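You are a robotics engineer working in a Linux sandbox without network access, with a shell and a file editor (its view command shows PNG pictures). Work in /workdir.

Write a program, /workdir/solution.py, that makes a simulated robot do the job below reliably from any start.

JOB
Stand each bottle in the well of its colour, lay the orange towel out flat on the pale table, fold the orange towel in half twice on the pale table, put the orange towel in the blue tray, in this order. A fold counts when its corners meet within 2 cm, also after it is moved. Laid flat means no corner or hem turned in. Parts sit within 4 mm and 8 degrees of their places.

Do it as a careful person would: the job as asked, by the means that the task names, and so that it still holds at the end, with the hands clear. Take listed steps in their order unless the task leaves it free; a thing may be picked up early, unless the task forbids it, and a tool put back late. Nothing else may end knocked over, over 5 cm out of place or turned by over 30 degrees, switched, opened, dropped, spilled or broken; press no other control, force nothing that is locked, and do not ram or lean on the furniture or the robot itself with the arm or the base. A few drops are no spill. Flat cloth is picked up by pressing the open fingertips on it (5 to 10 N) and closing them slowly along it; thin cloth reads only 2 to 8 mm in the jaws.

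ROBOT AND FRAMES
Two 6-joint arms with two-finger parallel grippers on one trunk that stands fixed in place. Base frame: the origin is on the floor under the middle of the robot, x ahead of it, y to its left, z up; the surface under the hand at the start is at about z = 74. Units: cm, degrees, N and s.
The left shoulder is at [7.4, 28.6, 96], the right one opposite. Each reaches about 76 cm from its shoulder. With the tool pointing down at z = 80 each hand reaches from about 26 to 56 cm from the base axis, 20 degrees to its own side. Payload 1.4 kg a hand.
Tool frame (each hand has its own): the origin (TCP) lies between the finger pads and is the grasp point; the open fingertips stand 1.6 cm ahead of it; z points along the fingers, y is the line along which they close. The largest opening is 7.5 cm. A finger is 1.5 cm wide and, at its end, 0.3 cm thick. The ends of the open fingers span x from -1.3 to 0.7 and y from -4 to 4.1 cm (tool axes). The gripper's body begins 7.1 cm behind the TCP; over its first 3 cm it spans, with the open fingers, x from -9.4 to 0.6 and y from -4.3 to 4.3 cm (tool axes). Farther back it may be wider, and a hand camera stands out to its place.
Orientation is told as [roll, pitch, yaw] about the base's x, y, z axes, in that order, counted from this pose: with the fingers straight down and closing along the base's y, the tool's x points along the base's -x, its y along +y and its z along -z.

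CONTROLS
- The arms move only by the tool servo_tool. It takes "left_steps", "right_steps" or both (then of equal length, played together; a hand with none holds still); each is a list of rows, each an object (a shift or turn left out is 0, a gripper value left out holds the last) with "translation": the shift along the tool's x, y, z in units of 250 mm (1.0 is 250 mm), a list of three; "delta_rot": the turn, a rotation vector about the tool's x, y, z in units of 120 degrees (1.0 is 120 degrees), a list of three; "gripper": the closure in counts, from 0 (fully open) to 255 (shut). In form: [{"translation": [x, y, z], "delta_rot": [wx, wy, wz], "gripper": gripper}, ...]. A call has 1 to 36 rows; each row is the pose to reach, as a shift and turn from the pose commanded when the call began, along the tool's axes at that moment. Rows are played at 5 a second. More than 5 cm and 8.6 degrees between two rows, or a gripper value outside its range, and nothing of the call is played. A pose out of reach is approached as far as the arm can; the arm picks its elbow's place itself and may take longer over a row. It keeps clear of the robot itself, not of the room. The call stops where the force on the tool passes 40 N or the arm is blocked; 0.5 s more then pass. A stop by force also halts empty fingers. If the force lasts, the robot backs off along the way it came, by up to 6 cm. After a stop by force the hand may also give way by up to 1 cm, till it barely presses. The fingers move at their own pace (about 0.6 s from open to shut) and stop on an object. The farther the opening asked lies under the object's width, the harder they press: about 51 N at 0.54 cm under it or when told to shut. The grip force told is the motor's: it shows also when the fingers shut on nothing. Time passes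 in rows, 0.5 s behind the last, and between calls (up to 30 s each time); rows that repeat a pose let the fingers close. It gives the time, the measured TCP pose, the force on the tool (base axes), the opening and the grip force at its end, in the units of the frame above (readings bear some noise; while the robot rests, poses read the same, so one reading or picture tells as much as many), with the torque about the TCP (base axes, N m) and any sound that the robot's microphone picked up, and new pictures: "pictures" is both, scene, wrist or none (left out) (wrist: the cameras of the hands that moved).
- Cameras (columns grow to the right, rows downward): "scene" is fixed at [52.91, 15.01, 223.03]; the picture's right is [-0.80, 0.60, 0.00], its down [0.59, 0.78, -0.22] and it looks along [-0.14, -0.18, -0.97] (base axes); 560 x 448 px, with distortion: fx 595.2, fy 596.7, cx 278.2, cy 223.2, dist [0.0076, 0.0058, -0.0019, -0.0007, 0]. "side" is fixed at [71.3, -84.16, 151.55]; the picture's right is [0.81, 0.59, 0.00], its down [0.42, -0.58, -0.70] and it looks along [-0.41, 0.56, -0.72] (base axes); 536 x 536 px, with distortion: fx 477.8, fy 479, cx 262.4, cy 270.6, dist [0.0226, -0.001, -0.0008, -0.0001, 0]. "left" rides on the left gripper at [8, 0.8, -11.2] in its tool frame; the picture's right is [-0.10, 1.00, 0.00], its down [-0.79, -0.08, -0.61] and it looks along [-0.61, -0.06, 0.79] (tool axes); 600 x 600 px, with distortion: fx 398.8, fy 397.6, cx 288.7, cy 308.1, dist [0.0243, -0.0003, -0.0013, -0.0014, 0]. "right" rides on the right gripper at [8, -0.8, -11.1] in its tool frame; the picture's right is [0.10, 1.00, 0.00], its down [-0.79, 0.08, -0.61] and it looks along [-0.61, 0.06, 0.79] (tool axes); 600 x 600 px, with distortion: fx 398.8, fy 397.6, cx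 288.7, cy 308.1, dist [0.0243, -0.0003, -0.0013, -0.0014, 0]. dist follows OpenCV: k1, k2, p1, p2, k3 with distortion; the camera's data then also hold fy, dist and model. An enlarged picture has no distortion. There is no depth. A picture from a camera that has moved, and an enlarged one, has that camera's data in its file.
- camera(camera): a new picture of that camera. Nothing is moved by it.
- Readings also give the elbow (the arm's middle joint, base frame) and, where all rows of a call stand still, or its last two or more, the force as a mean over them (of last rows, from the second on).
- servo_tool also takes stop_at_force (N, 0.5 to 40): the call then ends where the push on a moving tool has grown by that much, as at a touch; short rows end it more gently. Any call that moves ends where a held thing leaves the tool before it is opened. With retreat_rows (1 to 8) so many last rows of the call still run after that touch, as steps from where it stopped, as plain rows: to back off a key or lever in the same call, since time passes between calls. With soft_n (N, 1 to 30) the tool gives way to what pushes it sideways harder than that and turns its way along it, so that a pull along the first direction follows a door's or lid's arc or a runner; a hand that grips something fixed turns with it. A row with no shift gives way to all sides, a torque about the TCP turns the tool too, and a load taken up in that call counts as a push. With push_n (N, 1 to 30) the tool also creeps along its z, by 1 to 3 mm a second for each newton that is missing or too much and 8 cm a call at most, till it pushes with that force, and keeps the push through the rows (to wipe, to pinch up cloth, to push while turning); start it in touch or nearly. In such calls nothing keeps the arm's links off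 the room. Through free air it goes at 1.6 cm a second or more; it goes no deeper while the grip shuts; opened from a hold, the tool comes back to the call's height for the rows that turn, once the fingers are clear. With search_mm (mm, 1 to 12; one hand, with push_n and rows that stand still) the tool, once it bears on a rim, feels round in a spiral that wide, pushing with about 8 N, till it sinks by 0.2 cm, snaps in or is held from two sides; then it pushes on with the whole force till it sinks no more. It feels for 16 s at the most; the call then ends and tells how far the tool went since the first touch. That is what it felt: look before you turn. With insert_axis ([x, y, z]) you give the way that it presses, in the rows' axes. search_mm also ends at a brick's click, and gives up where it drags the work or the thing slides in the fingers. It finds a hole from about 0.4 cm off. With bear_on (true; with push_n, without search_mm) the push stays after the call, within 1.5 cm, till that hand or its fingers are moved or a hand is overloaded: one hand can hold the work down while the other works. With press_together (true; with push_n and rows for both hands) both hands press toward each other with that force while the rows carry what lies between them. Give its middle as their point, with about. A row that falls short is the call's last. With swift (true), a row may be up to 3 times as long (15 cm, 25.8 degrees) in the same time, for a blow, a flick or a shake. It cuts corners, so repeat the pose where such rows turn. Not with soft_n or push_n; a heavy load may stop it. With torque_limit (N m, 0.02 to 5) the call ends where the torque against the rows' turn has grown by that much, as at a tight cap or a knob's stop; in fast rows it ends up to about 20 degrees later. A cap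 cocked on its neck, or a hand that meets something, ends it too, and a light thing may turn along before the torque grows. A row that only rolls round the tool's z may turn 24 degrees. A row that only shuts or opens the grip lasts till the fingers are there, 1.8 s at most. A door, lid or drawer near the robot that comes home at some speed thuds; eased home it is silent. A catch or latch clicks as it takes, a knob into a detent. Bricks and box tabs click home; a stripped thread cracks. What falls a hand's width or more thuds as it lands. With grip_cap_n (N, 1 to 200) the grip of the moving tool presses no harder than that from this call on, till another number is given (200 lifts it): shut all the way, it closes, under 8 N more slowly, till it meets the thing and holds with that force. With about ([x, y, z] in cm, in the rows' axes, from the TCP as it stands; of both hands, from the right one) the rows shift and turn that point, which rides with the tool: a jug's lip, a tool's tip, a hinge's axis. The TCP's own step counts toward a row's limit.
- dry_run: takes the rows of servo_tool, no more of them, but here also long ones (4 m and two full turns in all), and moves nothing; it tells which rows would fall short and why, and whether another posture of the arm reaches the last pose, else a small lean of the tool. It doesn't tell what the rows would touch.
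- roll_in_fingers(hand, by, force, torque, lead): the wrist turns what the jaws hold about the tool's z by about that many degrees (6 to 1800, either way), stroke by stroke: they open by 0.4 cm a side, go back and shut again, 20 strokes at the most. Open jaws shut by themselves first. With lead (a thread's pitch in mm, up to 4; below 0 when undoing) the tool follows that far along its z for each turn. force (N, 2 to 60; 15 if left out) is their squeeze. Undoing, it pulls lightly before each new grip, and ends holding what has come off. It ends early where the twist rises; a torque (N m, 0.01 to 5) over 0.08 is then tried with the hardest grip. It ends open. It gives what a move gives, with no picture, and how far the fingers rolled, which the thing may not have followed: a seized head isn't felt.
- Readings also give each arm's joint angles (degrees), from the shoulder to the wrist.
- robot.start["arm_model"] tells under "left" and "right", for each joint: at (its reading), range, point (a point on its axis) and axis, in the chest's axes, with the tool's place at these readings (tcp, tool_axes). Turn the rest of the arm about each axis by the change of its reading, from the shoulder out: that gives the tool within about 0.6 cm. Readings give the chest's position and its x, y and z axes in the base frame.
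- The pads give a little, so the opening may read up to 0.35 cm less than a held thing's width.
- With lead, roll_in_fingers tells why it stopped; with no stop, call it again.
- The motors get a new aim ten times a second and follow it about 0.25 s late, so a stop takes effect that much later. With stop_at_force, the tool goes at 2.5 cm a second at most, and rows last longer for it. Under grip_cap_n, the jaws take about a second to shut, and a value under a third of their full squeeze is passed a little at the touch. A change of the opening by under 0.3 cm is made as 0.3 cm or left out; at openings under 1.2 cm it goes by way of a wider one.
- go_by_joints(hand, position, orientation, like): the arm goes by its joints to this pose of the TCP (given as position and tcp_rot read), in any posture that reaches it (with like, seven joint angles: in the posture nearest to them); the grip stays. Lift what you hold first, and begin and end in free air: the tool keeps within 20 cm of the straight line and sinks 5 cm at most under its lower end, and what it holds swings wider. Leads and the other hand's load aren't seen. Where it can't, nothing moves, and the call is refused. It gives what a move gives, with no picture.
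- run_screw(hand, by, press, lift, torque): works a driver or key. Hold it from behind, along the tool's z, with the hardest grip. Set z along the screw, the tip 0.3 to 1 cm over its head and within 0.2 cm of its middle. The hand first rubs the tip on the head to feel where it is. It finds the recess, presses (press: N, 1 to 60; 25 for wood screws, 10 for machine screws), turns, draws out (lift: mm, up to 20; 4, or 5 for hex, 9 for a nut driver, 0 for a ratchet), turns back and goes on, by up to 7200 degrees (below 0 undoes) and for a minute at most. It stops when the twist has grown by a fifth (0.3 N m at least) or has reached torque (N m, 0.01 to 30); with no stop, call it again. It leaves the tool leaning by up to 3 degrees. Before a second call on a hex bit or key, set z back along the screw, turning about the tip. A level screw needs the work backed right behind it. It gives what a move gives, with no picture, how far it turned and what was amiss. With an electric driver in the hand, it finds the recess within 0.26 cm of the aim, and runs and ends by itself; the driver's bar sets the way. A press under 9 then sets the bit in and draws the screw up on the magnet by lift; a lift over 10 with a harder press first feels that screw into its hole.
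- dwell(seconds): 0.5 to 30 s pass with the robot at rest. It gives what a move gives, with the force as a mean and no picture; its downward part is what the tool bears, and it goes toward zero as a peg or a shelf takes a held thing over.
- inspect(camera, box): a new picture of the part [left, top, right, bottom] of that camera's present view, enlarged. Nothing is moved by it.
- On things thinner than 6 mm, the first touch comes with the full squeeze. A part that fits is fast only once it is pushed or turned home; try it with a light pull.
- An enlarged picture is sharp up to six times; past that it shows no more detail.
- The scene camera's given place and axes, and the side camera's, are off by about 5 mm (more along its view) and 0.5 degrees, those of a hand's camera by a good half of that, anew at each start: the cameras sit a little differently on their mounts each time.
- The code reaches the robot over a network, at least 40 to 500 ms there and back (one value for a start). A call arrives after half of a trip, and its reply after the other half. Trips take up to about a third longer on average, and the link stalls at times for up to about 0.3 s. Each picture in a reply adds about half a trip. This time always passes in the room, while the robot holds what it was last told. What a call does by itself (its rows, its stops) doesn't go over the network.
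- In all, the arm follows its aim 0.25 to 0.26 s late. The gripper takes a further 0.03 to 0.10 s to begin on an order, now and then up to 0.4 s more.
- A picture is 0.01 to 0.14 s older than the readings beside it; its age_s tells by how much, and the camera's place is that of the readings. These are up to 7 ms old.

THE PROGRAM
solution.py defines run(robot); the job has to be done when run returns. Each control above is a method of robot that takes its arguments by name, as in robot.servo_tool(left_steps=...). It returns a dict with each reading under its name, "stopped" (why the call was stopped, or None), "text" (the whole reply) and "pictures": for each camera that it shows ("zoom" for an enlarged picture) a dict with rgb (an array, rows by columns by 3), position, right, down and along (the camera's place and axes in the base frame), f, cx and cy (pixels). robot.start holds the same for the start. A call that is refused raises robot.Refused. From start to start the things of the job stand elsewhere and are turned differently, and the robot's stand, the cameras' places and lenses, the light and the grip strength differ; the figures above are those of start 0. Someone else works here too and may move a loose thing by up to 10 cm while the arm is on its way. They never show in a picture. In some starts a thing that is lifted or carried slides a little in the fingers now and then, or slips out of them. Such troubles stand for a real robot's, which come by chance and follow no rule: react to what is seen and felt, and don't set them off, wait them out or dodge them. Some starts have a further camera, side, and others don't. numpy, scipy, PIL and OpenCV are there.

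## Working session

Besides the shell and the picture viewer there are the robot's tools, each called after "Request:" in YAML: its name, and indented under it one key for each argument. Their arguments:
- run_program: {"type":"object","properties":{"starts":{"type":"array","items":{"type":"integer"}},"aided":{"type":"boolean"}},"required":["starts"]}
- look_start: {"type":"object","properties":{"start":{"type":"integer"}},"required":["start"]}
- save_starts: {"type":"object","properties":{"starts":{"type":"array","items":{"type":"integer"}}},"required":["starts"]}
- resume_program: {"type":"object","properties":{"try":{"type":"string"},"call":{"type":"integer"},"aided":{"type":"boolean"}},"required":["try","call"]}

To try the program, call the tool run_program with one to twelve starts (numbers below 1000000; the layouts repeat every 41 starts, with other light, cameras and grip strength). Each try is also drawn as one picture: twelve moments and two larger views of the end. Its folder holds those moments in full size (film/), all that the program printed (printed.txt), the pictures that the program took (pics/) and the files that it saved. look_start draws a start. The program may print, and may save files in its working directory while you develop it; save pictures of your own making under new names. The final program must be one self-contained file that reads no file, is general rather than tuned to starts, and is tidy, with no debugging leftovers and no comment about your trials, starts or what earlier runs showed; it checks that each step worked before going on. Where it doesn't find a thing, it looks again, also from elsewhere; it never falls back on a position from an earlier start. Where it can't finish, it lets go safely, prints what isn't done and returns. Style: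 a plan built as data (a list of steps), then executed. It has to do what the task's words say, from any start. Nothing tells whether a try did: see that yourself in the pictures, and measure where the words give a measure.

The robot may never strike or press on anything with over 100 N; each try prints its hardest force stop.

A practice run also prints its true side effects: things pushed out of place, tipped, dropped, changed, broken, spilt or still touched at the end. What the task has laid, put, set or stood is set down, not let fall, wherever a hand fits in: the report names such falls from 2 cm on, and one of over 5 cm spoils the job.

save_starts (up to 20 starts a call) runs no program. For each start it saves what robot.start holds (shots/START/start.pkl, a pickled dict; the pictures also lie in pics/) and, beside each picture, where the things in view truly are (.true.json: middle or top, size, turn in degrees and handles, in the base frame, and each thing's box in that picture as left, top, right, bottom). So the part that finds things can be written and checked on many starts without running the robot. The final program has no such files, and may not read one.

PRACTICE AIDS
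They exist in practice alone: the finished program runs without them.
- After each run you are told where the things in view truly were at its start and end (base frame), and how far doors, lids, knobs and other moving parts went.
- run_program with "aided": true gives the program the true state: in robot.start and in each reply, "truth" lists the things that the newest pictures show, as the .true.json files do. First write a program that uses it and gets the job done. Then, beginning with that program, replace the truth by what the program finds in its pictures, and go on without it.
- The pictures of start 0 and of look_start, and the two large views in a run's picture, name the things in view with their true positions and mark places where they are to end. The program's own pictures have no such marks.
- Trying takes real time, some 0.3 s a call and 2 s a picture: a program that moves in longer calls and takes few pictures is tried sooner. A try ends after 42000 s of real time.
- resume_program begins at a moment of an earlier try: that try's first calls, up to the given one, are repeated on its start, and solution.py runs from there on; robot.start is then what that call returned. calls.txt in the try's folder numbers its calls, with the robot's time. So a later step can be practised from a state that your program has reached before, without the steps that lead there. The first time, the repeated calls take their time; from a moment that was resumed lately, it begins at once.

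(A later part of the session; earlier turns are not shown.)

```bash
cd /workdir && cat src/p8_towel.py
```

```text
# ---------------------------------------------------------------- laying the towel flat

WORK_AREA = Grid((17, -62), (70, 16), 4)
HIGH_REACH = 73.8


def survey_tray(rig, room):
    for _ in range(3):
        view = rig.look(TABLE.corners())
        with contextlib.suppress(Trouble):
            room.tray = find_tray(view, behind_arms(rig, view.table_points()))
            break
    return view


def survey_towel(rig, room, height=LAYER):
    """With the arms out of the way, find the tray and the towel's outline."""
    raise_hands(rig, room.obstacles())
    clear_view(rig, WORK_AREA.points(), room.obstacles())
    hidden = partial(behind_arms, rig)
    rough = find_towel(survey_tray(rig, room), hidden).points[::8]
    room.towel = find_towel(rig.look(np.vstack([rough + way for way in circle(3, count=8)])),
                            hidden, height)
    dbg_towel(room)  #dbg


def plan_lane(obstacles):
    """The room beside the flat towel where it fits best, and the frame of its near edge there."""
    x, y, facing = combinations((23, 25, 27), np.arange(-24, 3, 0.5), range(-16, 17, 4))
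    x += abs(facing) / 5
    hems = at_height(combinations(np.linspace(-3, 48, 35), TOWEL_WIDTH * np.r_[-0.5, 0.5]).T, 0)
    points = at_height(np.c_[x, y], BOARD_Z)[:, None] + hems @ turn_by(-facing[:, None] * UP)
    gap = np.min([box_distance(box, at_height(points, box.pose.p[2])).min(1) for box in obstacles], 0)
    best = np.argmin(np.maximum(6 - gap, 0) ** 2 + 99 * (gap < -0.4) + ((x - 23) / 2) ** 2
                     + ((y + 5) / 8) ** 2 + (facing / 8) ** 2)
    return gap[best], frame([x[best], y[best], TABLE_Z], facing[best])


def push_tray(rig, room, by):
    """Push the tray's outer wall: from within to move it aside, and from without to bring it back."""
    before, obstacles = room.tray.p, room.obstacles(but=["tray"])
    wall = -TRAY_SIZE[1] / 2 + 0.2 + 0.9 * np.sign(by)
    tips = placed(room.tray, [[0, wall + 2 * np.sign(by), 2], [0, wall - by, 2]])
    yaw, lean = combinations(bearing(room.tray.R[:, 1]) - np.r_[0, 180], range(-24, 25, 8))[..., None]
    ways = tip_pose(tips, attitude(yaw + [0, 0], lean))
    cost = (lean[:, 0] / 10) ** 2 + awkwardness(rig, "right", ways, obstacles, 7.0).max(1)
    cost += awkwardness(rig, "right", aloft(chosen(ways, np.s_[:, 0])), obstacles, 7.0)
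    dbg("push tray", by, cost.min(), yaw[cost.argmin()], lean[cost.argmin()])  #dbg
    if np.isinf(cost.min()):
        raise Trouble("the tray's wall is out of reach")
    start, end = (chosen(ways, (cost.argmin(), k)) for k in (0, 1))
    hover(rig, {"right": start}, room.obstacles(), 7.0)
    rig.go("right", start, stop_at_force=12)
    room.tray_shift += by
    rig.move({"right": [end, shifted(end, unit(start.p - end.p))]}, speed=5)
    rig.move({"right": [shifted(rig.arms["right"].aim, 4 * UP)]})
    survey_towel(rig, room)
    dbg("tray moved", (before - room.tray.p) @ room.tray.R)  #dbg
    room.tray_shift += np.clip((before - room.tray.p) @ room.tray.R[:, 1] / by - 1, -1, 0.3) * by


def spare_room(room, by=0.0):
    """The room beside the flat towel if the tray is moved aside by so much."""
    tray = slab(shifted(room.tray, -by * room.tray.R[:, 1]), TRAY_SIZE, 0.5)
    return plan_lane(room.obstacles(but=["tray"]) + [tray])[0]


def make_room(rig, room):
    """Move the tray aside as far as the towel needs, over bare table only."""
    need = next((by for by in (3, 4.5, 6, 7.5, 9) if spare_room(room, by) > 4.3), 10)
    beyond = TRAY_SIZE[1] / 2 + np.arange(3.0, need + 2)
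    rows = placed(room.tray, at_height(combinations(-beyond, range(-17, 18))[::-1].T, 0))
    clear_view(rig, rows, room.obstacles())
    view = rig.look(rows)
    taken = (sample(wooden(view), view.pixel(rows)) < 0.5) & view.shows(rows, 2) & ~behind_arms(rig, rows)
    blocked = beyond[taken.reshape(len(beyond), -1).mean(1) > 0.15] - TRAY_SIZE[1] / 2
    dbg("make room", need, taken.reshape(len(beyond), -1).mean(1))  #dbg
    by = np.min(blocked - 1.5, initial=need)
    if by < 1:
        raise Trouble("there is no bare table beside the tray")
    push_tray(rig, room, by)


def confirm_towel(rig, room, hand, point):
    """Make sure, by the camera of a hovering hand, that the towel still lies as it did at this point."""
    view, loop = rig.hand_view(hand), room.towel.points
    inward = unit(np.cross(UP, np.roll(loop, -8, 0) - np.roll(loop, 8, 0)))
    near = norm((loop - point)[:, :2]) < 9
    bare = wooden(view) & (tint(view)[..., 0] < 0.24)
    cloth = coloured(view, "orange") & (view.rgb[..., 0] > 110)
    for depth, wrong in ((2.5, bare), (-2.5, cloth)):
        probes = np.array([at_height(loop + depth * inward, z)[near] for z in (TABLE_Z, point[2])])
        seen = view.shows(probes).all(0)
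        dbg("confirm", hand, depth, seen.sum(), np.sum(sample(wrong, view.pixel(probes)).min(0) > 0.5))  #dbg
        if np.sum(sample(wrong, view.pixel(probes)).min(0) > 0.5) > 0.3 * seen.sum() + 3:
            raise Trouble("the towel is not where it was")


def take_corners(rig, room, corners, pinches, then, freedom):
    """Pinch up two corners of the towel; gives the hands' poses, and the points that they pinned."""
    cost, poses = plan_pinches(rig, pinches, room.obstacles(), freedom, then, play=3.3 * freedom)
    dbg("take corners", cost, {h: (yaw_of(p.R).round(), p.R[:, 2]) for h, p in poses.items()})  #dbg
    if np.isinf(cost):
        raise Trouble("the towel's corners are out of reach")
    hover(rig, poses, room.obstacles(), pinches["left"].opening)
    for hand, corner in zip(HANDS, corners):
        confirm_towel(rig, room, hand, at_height(corner, pinches[hand].anchor[2] + 0.8))
    pinned = pinch_cloth(rig, pinches, poses)
    dbg_hold(rig)  #dbg
    return poses, pinned


def corner_pairs(outline):
    """Pairs of a left and a right corner, the likeliest ends of a near, short edge first."""
    pairs = []
    for left, right in itertools.permutations(find_corners(outline), 2):
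        line, apart = edge_between(left.point, right.point), norm(left.point - right.point)
        facing = abs(bearing(line.R[:, 0]))
        if facing < 100 and 9 < apart < 36:
            cloth = local(line, outline.points)[:, 0]
            doubt = (np.sqrt(min(left.flaw, 16)) + np.sqrt(min(right.flaw, 16))
                     + max(facing - 30, 0) / 10 + line.p[0] / 4 + min(-cloth.min(), cloth.max()) / 3
                     + abs(apart - TOWEL_WIDTH) / (4 if apart < TOWEL_WIDTH else 2))
            pairs.append((doubt, left, right))
    return [pair[1:] for pair in sorted(pairs, key=lambda pair: pair[0])]


def open_edge(outline):
    """The left and right end of a short edge that lies open toward the robot, if there is one."""
    if area_within(outline.points) < 0.5 * TOWEL_LENGTH * TOWEL_WIDTH:
        return None
    for left, right in corner_pairs(outline):
        facing = bearing(left.point - right.point) - 90
        if (abs(norm(left.point - right.point) - TOWEL_WIDTH + 0.8) < 1.8 and abs(facing) < 45
                and all(corner.flaw < 6 and abs(wrapped(bearing(corner.inward) - facing + 45 * side)) < 20
                        for corner, side in ((left, 1), (right, -1)))):
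            return left.point, right.point
    return None


def tip_pinches(outline, tip, depth):
    """Pinches at a tip of the towel, and beside it in case it lies against something."""
    for steps in (0, 10, -10, 20, -20):
        loop = np.roll(outline.points, -norm(outline.points - tip).argmin() - steps, 0)
        inward = unit(np.cross(UP, loop[10] - loop[-10]))
        yield Pinch(loop[0] + depth * inward + 1.4 * UP, bearing(inward), 6.2, 8.0 if depth < 6.2 else 3.0)


def take_tip(rig, room, lane, hands, tips, depth=4.3):
    """Pinch up the first of these tips that is in reach; gives the hand and its yaw to the cloth."""
    for tip, hand in itertools.product(tips, hands):
        later = Pose(placed(lane, [15, 12 * HANDS[hand], 10]), lane.R @ turn("z", -18 * HANDS[hand]))
        for pinch in tip_pinches(room.towel, tip, depth + 0.5 * (room.misses % 3)):
            then = {hand: joined(later, inverted(frame(pinch.anchor, pinch.inward)))}
            # Only one way round leaves the wrist the turn that it needs to hang the towel up.
            cost, poses = plan_pinches(rig, {hand: pinch}, room.obstacles(), 12, then, [90 * HANDS[hand]])
            dbg("tip", hand, pinch.anchor, round(pinch.inward), cost)  #dbg
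            if np.isfinite(cost):
                hover(rig, poses, room.obstacles(), pinch.opening)
                room.misses += 1
                pinch_cloth(rig, {hand: pinch}, poses)
                room.misses = 0
                return hand, yaw_to_cloth(pinch, poses[hand])
    raise Trouble("no tip of the towel is in reach")


def tips_near(outline, spot, spread):
    """The outline's tips, those first that are likeliest the corner which is looked for at a spot."""
    return [corner.point for corner in sorted(find_corners(outline), key=lambda corner: (
        norm(corner.point - spot) / spread + np.sqrt(min(corner.flaw, 25))))]


# The yaw of a hand to cloth that it caught from below, and that so leaves it on its camera's side.
CAUGHT = 180
HANG_HEIGHT = 67.0


def hang(rig, room, lane, hand, yaw):
    """Let the towel hang from one hand alone, high over the lane."""
    other = opposite(hand)
    if rig.arms[other].opening < 3:
        rig.set_jaws([other], FULL_OPENING, rest=2)
    raise_hands(rig, room.obstacles(), [other])
    make_way(rig, other, room.obstacles() + [hanging_room(rig, hand)])
    over = partial(station, {hand: yaw}, Pose(lane.p * [1, 0.55, 1], lane.R), 15)
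    halfway = (rig.arms[hand].tip[2] - TABLE_Z + HANG_HEIGHT) / 2
    carry(rig, [over(halfway, 0, -110, 60, 45), over(HANG_HEIGHT, 0, -180, 40, 90)], room.obstacles(), speed=18)


def hanging_room(rig, hand):
    return Box(frame(rig.arms[hand].tip - 28 * UP, 0), 16 * UP, 9.0)


def level_poses(rig, hand, point, obstacles, places, lean, roll, dislike):
    """Nearly level poses that face a point from these places (back, down).

    dislike gives the cost of the bearing that they face.
    """
    yaw, more, twist = combinations(range(-140, 141, 10), (-20, -13, -6, 0, 6), (-30, -15, 0, 15, 30))
    R = attitude(yaw, lean + more) @ turn_by(np.outer(roll + twist, UP))
    poses = [Pose(point - back * heading(yaw) - down * UP, R) for back, down in places]
    motion = norm(inverse(hand, poses[0]) - inverse(hand, rig.arms[hand].aim))
    cost = dislike(yaw) + (more / 12) ** 2 + (twist / 25) ** 2 + (motion / 150) ** 2 + sum(
        awkwardness(rig, hand, pose, obstacles + [PLATE_BERTH, ball(shoulder(hand), 8.5)], FULL_OPENING)
        for pose in poses)
    k = cost.argmin(); dbg("level pose", hand, point, yaw[k], lean + more[k], roll + twist[k], cost[k])  #dbg
    if np.isinf(cost.min()):
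        raise Trouble("the hanging towel's end is out of reach")
    return [chosen(pose, cost.argmin()) for pose in poses]


def find_lowest(rig, room, hand):
    """The lowest point of the hanging towel, as a hand's camera sees it from two sides at its level."""
    top, obstacles = rig.arms[opposite(hand)].tip, room.obstacles()
    lowest, sights, barred = top - 49 * UP, [], []

    def tried_already(yaw):
        return sum((np.maximum(45 - abs(wrapped(yaw - bearing(way))), 0) / 12) ** 2
                   for way in barred + [ray for _, ray in sights[-1:]])

    for _ in range(6):
        pose, = level_poses(rig, hand, lowest, obstacles, [(15, -4)], 72, 0, tried_already)
        try:
            approach(rig, {hand: pose}, obstacles + [hanging_room(rig, opposite(hand))],
                     opening=FULL_OPENING, rest=1)
        except Trouble:
            dbg("BARRED", sys.exc_info()[1])  #dbg
            barred.append(pose.R[:, 2])
            continue
        sight = sight_lowest(rig.hand_view(hand))
        if not sight:
            lowest = top + 0.75 * (lowest - top)
        elif abs(sight[1][2]) > 0.22:
            lowest = lowest + 0.7 * (crossing([sight], lowest)[0] - lowest)
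        else:
            sights = sights[-1:] + [sight]
            lowest, miss = crossing(sights, lowest)
            dbg("lowest", lowest - top, miss, sight[1]); dbg("     ", *_true_towel())  #dbg
            if sights[0][1] @ sight[1] < 0.95 and miss < 1.3 and norm((lowest - top)[:2]) < 16:
                return lowest
        lowest = top + np.clip(lowest - top, [-10, -10, -55], [10, 10, -22])
    raise Trouble("the hanging towel's end cannot be made out")


def catch_lowest(rig, room, hand):
    """Take the lowest point of the hanging towel, which is always a corner.

    The hand comes with its camera up, so that its slanting fingers reach no cloth higher up.
    """
    top, obstacles = rig.arms[opposite(hand)].tip, room.obstacles()
    for attempt in range(3):
        goal = find_lowest(rig, room, hand) + (1.9 + 0.7 * attempt) * UP
        start, *way = level_poses(rig, hand, goal, obstacles, [(9, 2.5), (-0.3, 2.5), (-0.3, 0)], 80, 180,
                                  lambda yaw: heading(yaw) @ (goal - top) / 4)
        approach(rig, {hand: start}, obstacles + [hanging_room(rig, opposite(hand))])
        rig.go(hand, *way, speed=14)
        if PICS: rig.hand_view(hand)  #dbg
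        rig.set_jaws([hand], 0.0)
        for _ in range(3):
            rig.call("dwell", seconds=0.8)
            if rig.arms[hand].opening < 1:
                break
        if PICS: rig.hand_view(hand); dbg("caught", hand_span(rig), rig.arms[hand].opening, *_true_towel())  #dbg
        if hand in holding(rig):
            return
        rig.go(hand, start, opening=FULL_OPENING)
    raise Trouble(f"the {hand} hand missed the hanging towel's end")


def tip_over(rig, room, lane, yaws, high):
    """Turn the towel that hangs from the high hand end over end, with the other hand at its foot."""
    length = 0.92 * hand_span(rig)
    span = max(0.54 * length, 19)
    top, drop = HANG_HEIGHT - 5, np.sqrt(max(length ** 2 - span ** 2, 0))
    first, last = (station(yaws, shifted(lane, HANDS[hand] * (6 - span / 2) * lane.R[:, 1]), 15,
                           paired(hand, top, top - drop), span, paired(hand, -140, -60), 60,
                           paired(hand, 70, 30)) for hand in (high, opposite(high)))
    level = station(yaws, lane, 13, top - drop / 2, max(length, span), -90, 60, 30)
    if PICS: carry(rig, [first, level], room.obstacles(), speed=18); dbg_side(rig, 32)  #dbg
    if PICS: return carry(rig, [last], room.obstacles(), speed=18)  #dbg
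    carry(rig, [first, level, last], room.obstacles(), speed=18)


# Speed, rest and places (ahead, height) that lay a hanging towel away from the robot. Its free end
# has to touch down slowly and at a flat angle, or the hem gets tucked under.
LAYING_AWAY = [(12, 4, [(1.5, 45.5)]), (6, 0, [(3, 44.5), (18, 37.5)]), (15, 0, [(26, 28), (33, 17), (37, 5)])]


def take_next_tip(rig, room, lane, hands, spot):
    """Let the first of these hands go, and pinch up the tip of the towel that lies near a spot."""
< truncated lines 291-431 >
...WHOLE_WIDTH, WHOLE_LENGTH, 1.2)


# ---------------------------------------------------------------- folding and putting away

WHOLE_LENGTH, WHOLE_WIDTH = (43.5, 46.2), (27.8, 31.6)
HALF_LENGTH, HALF_WIDTH = (20.0, 23.8), (11.5, 16.5)

# Speed, rest and places (ahead, height, lean) that lay the towel down when it hangs by its middle.
# The hands lean so far that the bend under them makes up for the bend at the table.
LAYING_BACK = [(12, 4, [(39, 23, (85, 80))]), (6, 0, [(37, 21.8, (85, 80)), (24, 15.3, (85, 80))]),
               (12, 0, [(16, 7, 40), (10, 2, 25)])]
TUNE = dict(ease=[(60, 1.5, 0)], stretch=0.6, bite=2.0, high=12, aside=0)


def plan_slide(rig, obstacles, now, goal, spots):
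    """The cost and the hands' ways for sliding the towel by two spots on it."""
    twist = wrapped(bearing(goal.R[:, 0]) - bearing(now.R[:, 0]))
    yaw, lean, later = combinations(range(-180, 180, 15), *[range(-30, 31, 15)] * 2)[..., None]
    shares = np.linspace(0, 1, 7)
    frames = Pose(now.p + np.minimum(2 * shares[:, None], 1) * (goal.p - now.p),
                  turn("z", shares * twist) @ now.R)
    R = attitude(yaw + shares * twist, lean + shares * (later - lean))
    ways = {hand: tip_pose(frames.p + frames.R @ at_height(spot, 2 * LAYER), R)
            for hand, spot in zip(HANDS, spots)}
    return best_pair(ways, {
        hand: (np.hypot(lean, later)[:, 0] / 30) ** 2
        + awkwardness(rig, hand, way, obstacles, 6.0).max(1)
        + awkwardness(rig, hand, aloft(chosen(way, np.s_[:, 0])), obstacles, 6.0)
        for hand, way in ways.items()})


def slide_towel(rig, room, now, twists, places, holds):
    """Press open fingers on the towel and slide it, with the first of these choices that will do."""
    obstacles = room.obstacles()
    lane = plan_lane(obstacles)[1]
    for twist, ahead, spots in itertools.product(twists, places, holds):
        goal = Pose(placed(lane, [ahead, 0, 0]), lane.R @ turn("z", twist))
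        cost, ways = plan_slide(rig, obstacles, now, goal, spots)
        dbg("slide", spots, twist, cost, {h: (yaw_of(w.R)[[0, -1]], w.R[[0, -1], 2, 0]) for h, w in ways.items()})  #dbg
        if np.isfinite(cost):
            break
    else:
        raise Trouble("the towel cannot be slid from where it lies")
    hover(rig, {hand: chosen(way, 0) for hand, way in ways.items()}, obstacles, 6.0)
    rig.travel({hand: [chosen(way, 0)] for hand, way in ways.items()}, speed=8, loaded=True)
    rig.travel({hand: [chosen(way, k) for k in (0, 0, 0, *range(len(way.p)))]
                for hand, way in ways.items()}, speed=5, push_n=2)
    rig.move({hand: [shifted(arm.aim, 2.5 * UP)] for hand, arm in rig.arms.items()})


def turn_towel(rig, room):
    """Slide the halved towel round, so that its hems lie to the left."""
    sheet = fit_sheet(room.towel)
    facing = bearing(sheet.pose.R[:, 0]) - 90 * (sheet.sides[0] < sheet.sides[1])
    slide_towel(rig, room, frame(sheet.pose.p, facing), (92, 80), (18.5, 15.5),
                [((7.5, aside), (-7.5, -aside)) for aside in (10.5, 7.5)])
    survey_towel(rig, room, 2 * LAYER)


def plan_middle(rig, room, lane):
    """The cost, the ends of the line where the crease is to be, and the pinches and poses there."""
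    corners, (ahead, height, lean) = fit_sheet(room.towel).corners, LAYING_BACK[-1][2][-1]
    # The far hem hung free, and so lies straightest.
    sides = corners[:2] - corners[[3, 2]]
    ends = corners[[3, 2]] + np.maximum(norm(sides) / 2, 22.6)[:, None] * unit(sides)
    line, aside = edge_between(*ends), norm(ends[0] - ends[1]) / 2 - 2
    pinches = {hand: Pinch(placed(line, [2.5, side * aside, LAYER]), bearing(line.R[:, 0]), 5.0, 0, 0)
               for hand, side in HANDS.items()}
    goal = Pose(placed(lane, [ahead, 0, height]), lane.R @ turn("y", -lean))
    cost, poses = plan_pinches(rig, pinches, room.obstacles(), 0.5,
                               dict.fromkeys(HANDS, joined(goal, inverted(line))))
    dbg("plan middle", cost, line.p, {h: (yaw_of(p.R).round(), p.R[:, 2]) for h, p in poses.items()})  #dbg
    return cost, ends, pinches, poses


def take_middle(rig, room, lane):
    """Pinch up both ends of the towel's middle line; gives the hands' yaws and that line."""
    if plan_middle(rig, room, lane)[0] > 16:
        slide_towel(rig, room, fit_sheet(room.towel).pose, [0], [16],
                    [((-back, 9.5), (-back, -9.5)) for back in (13.5, 9)])
        survey_towel(rig, room)
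    cost, ends, pinches, poses = plan_middle(rig, room, lane)
    if np.isinf(cost):
        raise Trouble("the towel's middle is out of reach")
    hover(rig, poses, room.obstacles(), pinches["left"].opening)
    for hand, point in zip(HANDS, ends):
        confirm_towel(rig, room, hand, point + 1.4 * UP)
        descend(rig, hand, shifted(poses[hand], UP), 0.15)
    pinned = pinch_cloth(rig, pinches, {hand: shifted(arm.aim, -UP) for hand, arm in rig.arms.items()}, True)
    dbg("pinned", {h: local(edge_between(*ends), p) for h, p in pinned.items()}, [a.opening for a in rig.arms.values()]); dbg_hold(rig, True)  #dbg
    return {hand: yaw_to_cloth(pinches[hand], poses[hand]) for hand in HANDS}, edge_between(*ends)


def halve_towel(rig, room):
    """Lift the towel by its middle till the halves hang together, and draw them back to the robot."""
    obstacles = room.obstacles()
    lane = plan_lane(obstacles)[1]
    yaws, line = take_middle(rig, room, lane)
    over, span, room.laid, room.eased = partial(station, yaws), hand_span(rig) + 0.4, "folded", False
    stations = [over(line, 0, 12, span, 0, 25), over(line, 0, 23.5, span, 0, 25, 20)]
    for speed, rest, places in LAYING_BACK:
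        stations += [over(lane, ahead, height, span, 0, 30, lean) for ahead, height, lean in places]
        carry(rig, stations, obstacles, 9, speed=speed, rest=rest)
        dbg_side(rig, 18)  #dbg
        stations = []
    let_go(rig, dict.fromkeys(HANDS, -lane.R[:, 0]), obstacles)
    survey_towel(rig, room, 2 * LAYER)


def take_layers(rig, room, corners):
    """Pinch up both layers at the halved towel's near corners; gives the poses and the pinned points."""
    near, pinches, then = edge_between(*corners[:2]), {}, {}
    for hand, corner, inset, pitch in zip(HANDS, corners, (-2.5, 2.8), (20, 0)):
        anchor = corner + near.R @ [4.6, inset, 2 * LAYER]
        pinches[hand] = Pinch(anchor, bearing(near.R[:, 0]), 6.7, 6.5)
        end = Pose(anchor + near.R @ [20.5, 0, 2], near.R @ turn("y", -pitch))
        then[hand] = joined(end, inverted(Pose(anchor, near.R)))
    poses, pinned = take_corners(rig, room, corners, pinches, then, 1.5)
    dbg("layers", [a.opening for a in rig.arms.values()], [(pinned[h] - c) @ near.R for h, c in zip(HANDS, corners)])  #dbg
    if min(arm.opening for arm in rig.arms.values()) < 0.42:
        raise Trouble("a layer of the towel was left behind")
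    return poses, pinned


def ease_top_layer(rig, room):
    """Draw the halved towel's upper layer a little to the right, by the corner of its hem.

    A pinch takes in more of the upper layer, and tipping the hand over turns that into a pull.
    """
    hand, obstacles, corners = "right", room.obstacles(), fit_sheet(room.towel).corners
    edge = edge_between(*corners[1:3])
    most, height, drag = TUNE["ease"][(room.tries["ease"]) % len(TUNE["ease"])]; room.tries["ease"] += 1
    pinch = Pinch(corners[2] + edge.R @ [4.6, 3.0, 2 * LAYER], bearing(edge.R[:, 0]), 6.7, 6.5)
    ground = Pose(at_height(pinch.anchor, TABLE_Z), edge.R)

    def tipped(R, pitch, back, rise):
        return tip_pose(placed(ground, [-back, 0, rise]), edge.R @ turn("y", -pitch) @ edge.R.T @ R)

    start = Pose(placed(ground, [-pinch.opening / 2, 0, LAYER]), edge.R)
    end = Pose(placed(ground, [-drag, 0, height]), edge.R @ turn("y", -most + 15))
    cost, poses = plan_pinches(rig, {hand: pinch}, obstacles, 3, {hand: joined(end, inverted(start))}, play=1)
    if np.isinf(cost):
        raise Trouble("the towel's hem is out of reach")
    R = poses[hand].R
    pitch = next((pitch for pitch in range(most - 6, 20, -3) if all(np.isfinite(awkwardness(
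        rig, hand, stacked([tipped(R, pitch, back, height) for back in (0, drag)]), obstacles, 1.0)))), 20)
    dbg("ease", cost, yaw_of(R), R[:, 2], "pitch", pitch, height, drag)  #dbg
    hover(rig, poses, obstacles, pinch.opening)
    confirm_towel(rig, room, hand, corners[2] + 2 * UP)
    ground = Pose(at_height(pinch_cloth(rig, {hand: pinch}, poses, lift=0.5)[hand], TABLE_Z), edge.R)
    dbg("eased", rig.arms[hand].opening, local(edge, rig.arms[hand].tip) - local(edge, corners[2])); dbg_hold(rig)  #dbg
    rig.go(hand, *(tipped(R, share * pitch, 0, height) for share in (0.3, 0.6, 1)), speed=8)
    if drag:
        rig.go(hand, tipped(R, pitch, drag, height), speed=4)
    dbg("tipped", rig.arms[hand].tip); dbg_hold(rig, True)  #dbg
    rig.go(hand, *(tipped(R, share * pitch, drag, max(share * height, 1.8)) for share in (0.6, 0.3, 0)), speed=8)
    let_go(rig, {hand: -edge.R[:, 0]}, obstacles)
    survey_towel(rig, room, 2 * LAYER)
    room.eased = True


def quarter_towel(rig, room):
    """Lay the halved towel's near edge on its far one.

    The hands turn about the line between them only, or the edge would go slack and ruck up.
    """
    sheet, obstacles = fit_sheet(room.towel), room.obstacles()
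    near, width = edge_between(*sheet.corners[:2]), max(sheet.sides[0], sheet.sides[2] - 0.5)
    poses, pinned = take_layers(rig, room, sheet.corners)
    held, span = edge_between(*pinned.values()), norm(pinned["left"] - pinned["right"]) + TUNE["stretch"]

    def arc(line, *places):
        return [({hand: Pose(placed(line, [ahead, side * span / 2, height]), line.R @ held.R.T @ poses[hand].R)
                  for hand, side in HANDS.items()}, 5) for ahead, height in places]

    carry(rig, arc(held, (2, 6), (6, 8.5)), obstacles, 0.03, speed=12)
    view = rig.look(placed(near, rectangle(30, 34) + [24, 0, 0]))
    far = find_far_edge(find_towel(view, partial(behind_arms, rig), 2 * LAYER), near, sheet.sides[2] + 0.3)
    dbg("far edge", local(edge_between(*sheet.corners[[3, 2]]), far.p), bearing(far.R[:, 0]) - bearing(sheet.corners[3] - sheet.corners[2]) + 90)  #dbg
    dbg_side(rig, 18)  #dbg
    end = edge_between(*(
        placed(far, (pinned[hand] - corner) @ near.R * [-1, 1, 0] + [-short, side * width / 2, 0])
        for (hand, side), corner, short in zip(HANDS.items(), sheet.corners, (0.5, 0.3))))
    carry(rig, arc(end, (-10, 10.5), (-5, 8.5), (-2, 4.5)), obstacles, 0.03, speed=10)
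    carry(rig, arc(end, (0, 0.8 + 4 * LAYER)), obstacles, 0.03, speed=5)
    dbg_hold(rig, True)  #dbg
    let_go(rig, dict.fromkeys(HANDS, far.R[:, 0]), obstacles, (2.2, 3.3))
    room.packet_facing = 0.0
    survey_towel(rig, room, 4 * LAYER)


def has_size(room, across, ahead, ragged=2.4):
    """Whether the towel is a neat rectangle whose sides are within these bounds."""
    sheet = fit_sheet(room.towel)
    least, most = np.transpose(2 * [across, ahead])
    return sheet.ragged < ragged and np.all((least < sheet.sides) & (sheet.sides < most))


def is_turned(room):
    return has_size(room, HALF_LENGTH, WHOLE_WIDTH)


def is_halved(room):
    return has_size(room, WHOLE_WIDTH, HALF_LENGTH) or is_turned(room)


def is_eased(room):
    return is_turned(room) or is_halved(room) and room.eased


def is_quartered(room, ragged=2.4):
    return has_size(room, HALF_LENGTH, HALF_WIDTH, ragged) or has_size(room, HALF_WIDTH, HALF_LENGTH, ragged)


def is_stowed(room):
    inside = np.all(abs(local(room.tray, room.towel.points))[:, :2] < TRAY_SIZE[:2] / 2)
    return inside and is_quartered(room, 4)


def tray_walls(tray):
    length, width, height = TRAY_SIZE
    return [slab(shifted(tray, tray.R @ [x * length / 2, y * width / 2, 0]),
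                 np.array([abs(y) * length, abs(x) * width, height]) + 0.2)
            for x, y in ((1, 0), (-1, 0), (0, 1), (0, -1))]


def take_spine(rig, room, spine):
    """Nip the folded towel's second crease like a book's spine; gives the hand's yaw to it.

    A deeper bite would take in more of the upper half than of the lower, and drag it askew.
    """
    hand, obstacles, widths = "right", room.obstacles(), np.r_[np.arange(6.5, 1.2, -0.5), 0]
    pinch = Pinch(placed(spine, [TUNE["bite"], TUNE["aside"], 5.8]), bearing(spine.R[:, 0]), widths[0], 56.0)
    later = Pose(spine.p + [0, -15, 5], turn("yz", [pinch.tilt, 60]))
    cost, poses = plan_pinches(rig, {hand: pinch}, obstacles, 4, {hand: joined(later, inverted(spine))})
    dbg("spine", cost, yaw_of(poses[hand].R), poses[hand].R[:, 2])  #dbg
    if np.isinf(cost):
        raise Trouble("the folded towel is out of reach")
    hover(rig, poses, obstacles, pinch.opening)
    confirm_towel(rig, room, hand, spine.p + 3.5 * UP)
    descend(rig, hand, poses[hand], 0.2)
    aim = rig.arms[hand].aim
    rig.move({hand: [closed_to(pinch, aim, max(width, 1)) for width in widths]}, opening=widths)
    check_hold(rig, [hand])
    dbg_hold(rig)  #dbg
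    return yaw_to_cloth(pinch, aim)


def put_in_tray(rig, room):
    """Tow the folded towel over the tray's rim by its spine: hanging free would fan out its corners."""
    corners = fit_sheet(room.towel).corners
    spine = max((edge_between(corners[k - 1], corners[k]) for k in range(4)),
                key=lambda edge: edge.R[:, 0] @ heading(room.packet_facing))
    yaw = take_spine(rig, room, spine)
    middle = Pose(placed(spine, [7.3, 0, 0]), spine.R)

    def towed(line, ahead, height, tilt):
        R = line.R @ attitude(yaw, 0, -np.sign(yaw) * tilt)
        return {"right": Pose(placed(line, [ahead - 5.8, TUNE["aside"], height]), R)}, 12

    for _ in range(3):
        tray = room.tray
        goal = frame(tray.p, 90 + 0.65 * bearing(tray.R[:, 0]))
        way, twist = placed(goal, [25, 0, 0]) - middle.p, turn_vector(goal.R @ middle.R.T)
        # The towel is pulled as early in its turn as can be, and pushed as late.
        frames = [Pose(middle.p + np.minimum(share * way, share ** 2 * way),
                       turn_by(share * twist) @ middle.R) for share in np.linspace(0, 1, 5)]
        room.packet_facing, middle = 60, frames[-1]
        carry(rig, [towed(line, 0, 2.6, 20) for line in frames], room.obstacles(), speed=5)
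        survey_tray(rig, room)
        if norm(room.tray.p - tray.p) < 2:
            break
    obstacles, room.packet_facing = room.obstacles(but=["tray"]) + tray_walls(room.tray), 90
    high = TUNE["high"]
    carry(rig, [towed(goal, 21.3, high, 10)], obstacles, speed=7); dbg_side(rig, 18)  #dbg
    carry(rig, [towed(goal, 15, high + 0.5, 6)], obstacles, speed=7); dbg_side(rig, 18)  #dbg
    carry(rig, [towed(goal, 7.5, high, 6)], obstacles, speed=7)
    dbg_side(rig, 18)  #dbg
    carry(rig, [towed(goal, *place) for place in ((4, 0.6 * high, 6), (0, 2.6, 10))], obstacles, speed=7)
    dbg_side(rig, 18)  #dbg
    rig.set_jaws(["right"], [1.5, 2.5, 3.5, 4.5])
    survey_towel(rig, room, 4 * LAYER)
```

```bash
cd /workdir && sed -n 288,434p src/p8_towel.py
```

```text
def take_next_tip(rig, room, lane, hands, spot):
    """Let the first of these hands go, and pinch up the tip of the towel that lies near a spot."""
    let_go(rig, {hands[0]: lane.R[:, 0]}, room.obstacles())
    clear_view(rig, spot + circle(12), room.obstacles(), hands)
    room.towel = find_towel(rig.look_around(spot, 26), partial(behind_arms, rig))
    dbg_side(rig)  #dbg
    tips = [tip for tip in tips_near(room.towel, spot, 2.5) if norm(tip - spot) < 15]
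    return take_tip(rig, room, lane, hands, tips[:2])


def trail_corner(rig, room, lane, hand):
    """Trail a caught corner out and pinch it from the table, so that the towel hangs open from it."""
    hang(rig, room, lane, hand, CAUGHT)
    carry(rig, [station({hand: CAUGHT}, lane, ahead, height, 12, -150, 60, lean) for ahead, height, lean
                in ((9, 42, 45), (8, 19, 40), (19, 12, 35), (30, 3, 25))], room.obstacles(), speed=17)
    spot = at_height(rig.arms[hand].tip, TABLE_Z) + 2 * lane.R[:, 0]
    return take_next_tip(rig, room, lane, [hand, opposite(hand)], spot)


def exchange_corner(rig, room, lane, yaws, hand):
    """Lay a hand's end of the diagonal away, and take the corner beside the other end; gives its yaw."""
    pair = partial(paired, hand)
    for speed, rest, places in LAYING_AWAY:
        carry(rig, [station(yaws, lane, pair(ahead, 9), pair(height + 1, 9), 24, pair(-130, -50), 60, pair(45, 0))
                    for ahead, height in places], room.obstacles(), speed=speed, rest=rest)
    return take_next_tip(rig, room, lane, [hand], placed(lane, [8, 12 * HANDS[hand], 0]))[1]


def stretch(rig, room, lane, yaws):
    """Lift the towel and draw it taut between the hands; gives the span for that."""
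    over, slack = partial(station, yaws, lane, 12), max(0.85 * hand_span(rig), 17)
    carry(rig, [over(24, slack, -SPLAY, 60), over(42, slack, -10, 60)], room.obstacles())
    carry(rig, [over(42, 52, -35, 60)], room.obstacles(), stop_at_force=7)
    dbg("span", slack, hand_span(rig) - 0.7)  #dbg
    dbg_side(rig, 32)  #dbg
    return hand_span(rig) - 0.7


def take_short_edge(rig, room, lane, unfolding):
    """Go from corner to corner of the crumpled towel, up to a short edge; gives the yaws and span.

    The hand that came second leads the next time, since its side of the towel hangs out best.
    """
    spot = placed(lane, [5, 12 * HANDS[room.lead], 0])
    tips = tips_near(room.towel, spot, 9) + list(room.towel.points[::30])
    # With both fingertips on the cloth, a pinch takes the top layer alone and so undoes folds.
    high, yaw = take_tip(rig, room, lane, [room.lead, opposite(room.lead)], tips, 7.2 if unfolding else 4.3)
    mishaps = 0
    for _ in range(7):
        low = room.lead = opposite(high)
        dbg_cap()  #dbg
        yaws = {high: yaw, low: CAUGHT}
        try:
            hang(rig, room, lane, high, yaw)
            catch_lowest(rig, room, low)
            diagonal = hand_span(rig) > 43.5
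            tip_over(rig, room, lane, yaws, high)
            if not diagonal:
                high, yaw = low, CAUGHT
                high, yaw = trail_corner(rig, room, lane, low)
                continue
            yaws[low] = exchange_corner(rig, room, lane, yaws, low)
            span = stretch(rig, room, lane, yaws)
            if 20.5 < span < 31.5:
                return yaws, span
        except Trouble:
            dbg("MISHAP", sys.exc_info()[1])  #dbg
            mishaps += 1
            if mishaps > 2 or high not in holding(rig):
                raise
    raise Trouble("no short edge of the towel came to hand")


def shake_out(rig, room, lane, yaws, span):
    """Lay the hanging towel away from the robot, so that its free end lies open."""
    for speed, rest, places in LAYING_AWAY:
        carry(rig, [station(yaws, lane, *place, span, 0, 60) for place in places], room.obstacles(),
              speed=speed, rest=rest)
    let_go(rig, dict.fromkeys(yaws, -lane.R[:, 0]), room.obstacles())


def hand_span(rig):
    return norm(rig.arms["left"].tip - rig.arms["right"].tip)


def lift_edge(rig, room, lane, corners):
    """Lift the towel by the corners of its near edge; gives the hands' yaws, and their span when taut."""
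    line, pinches, then = edge_between(*corners), {}, {}
    for (hand, side), corner in zip(HANDS.items(), corners):
        anchor = corner + line.R @ [3.5, -2.7 * side, LAYER]
        pinches[hand] = Pinch(anchor, bearing(line.R[:, 0]) - side * SPLAY, 5.8, 1.5)
        end = Pose(placed(lane, local(line, anchor) + 3 * UP), lane.R)
        then[hand] = joined(end, inverted(Pose(anchor, line.R)))
    poses, pinned = take_corners(rig, room, corners, pinches, then, 6)
    yaws = {hand: yaw_to_cloth(pinches[hand], poses[hand]) for hand in HANDS}
    span = TOWEL_WIDTH + 0.8 - (corners[0] - pinned["left"] + pinned["right"] - corners[1]) @ line.R[:, 1]
    carry(rig, [station(yaws, line, 4, 9, span, -SPLAY, 30), station(yaws, line, 8, 28, span, -SPLAY / 2, 45)],
          room.obstacles(), speed=16)
    return yaws, span


def draw_out(rig, room, lane, yaws, span):
    """Set the hanging towel's free end down far away, and draw the rest back to the robot."""
    over, obstacles = partial(station, yaws, lane), room.obstacles()
    reach = next(ahead for ahead in np.arange(52, 0, -0.5) if all(
        norm((placed(lane, [ahead, side * span / 2, 0]) - shoulder(hand))[:2]) < HIGH_REACH
        for hand, side in HANDS.items()))
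    carry(rig, [over(26, 47, span, 0, 60), over(reach, 45.5, span, 0, 60)], obstacles, speed=16, rest=4)
    carry(rig, [over(reach - back, height, span, 0, 60) for back, height in ((0, 43.3), (3, 41.3), (7, 38.5))],
          obstacles, speed=6)
    carry(rig, [over(reach - 19, 27, span, -10, 45), over(max(reach - 30, 11), 16, span, -20, 30),
                over(6.5, 7, span, -SPLAY, 20), over(0.5, 1.6, span, -SPLAY, 15)],
          obstacles + [PLATE_BERTH._replace(rounding=3.8)], speed=11)
    dbg_hold(rig)  #dbg
    let_go(rig, {hand: -lane.R @ heading(-side * SPLAY) for hand, side in HANDS.items()},
           obstacles, (0.7, 1.8))


def flatten_towel(rig, room):
    """Hanging free opens one end of the towel, so it is laid out one way and then the other."""
    lane, edge = plan_lane(room.obstacles())[1], room.laid != "folded" and open_edge(room.towel)
    room.tries["edge"] += 1
    if edge and room.tries["edge"] == 2:
        slide_towel(rig, room, edge_between(*edge), [0], [6],
                    [((5, aside), (5, -aside)) for aside in (11, 9)])
        survey_towel(rig, room)
        return
    if edge and room.tries["edge"] < 5:
        yaws, span = lift_edge(rig, room, lane, edge)
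        lay_out = draw_out if room.laid is shake_out else shake_out
    else:
        unfolding, room.laid = room.laid == "folded", None
        yaws, span = take_short_edge(rig, room, lane, unfolding)
        lay_out = shake_out
    room.laid, room.tries["edge"] = lay_out, 0
    lay_out(rig, room, lane, yaws, span)
    dbg("LAID", lay_out.__name__)  #dbg
    survey_towel(rig, room)


def lies_flat(room):
    sharp = [corner for corner in find_corners(room.towel) if corner.flaw < 8]
    return len(sharp) == 4 and has_size(room, WHOLE_WIDTH, WHOLE_LENGTH, 1.2)


# ---------------------------------------------------------------- folding and putting away
```

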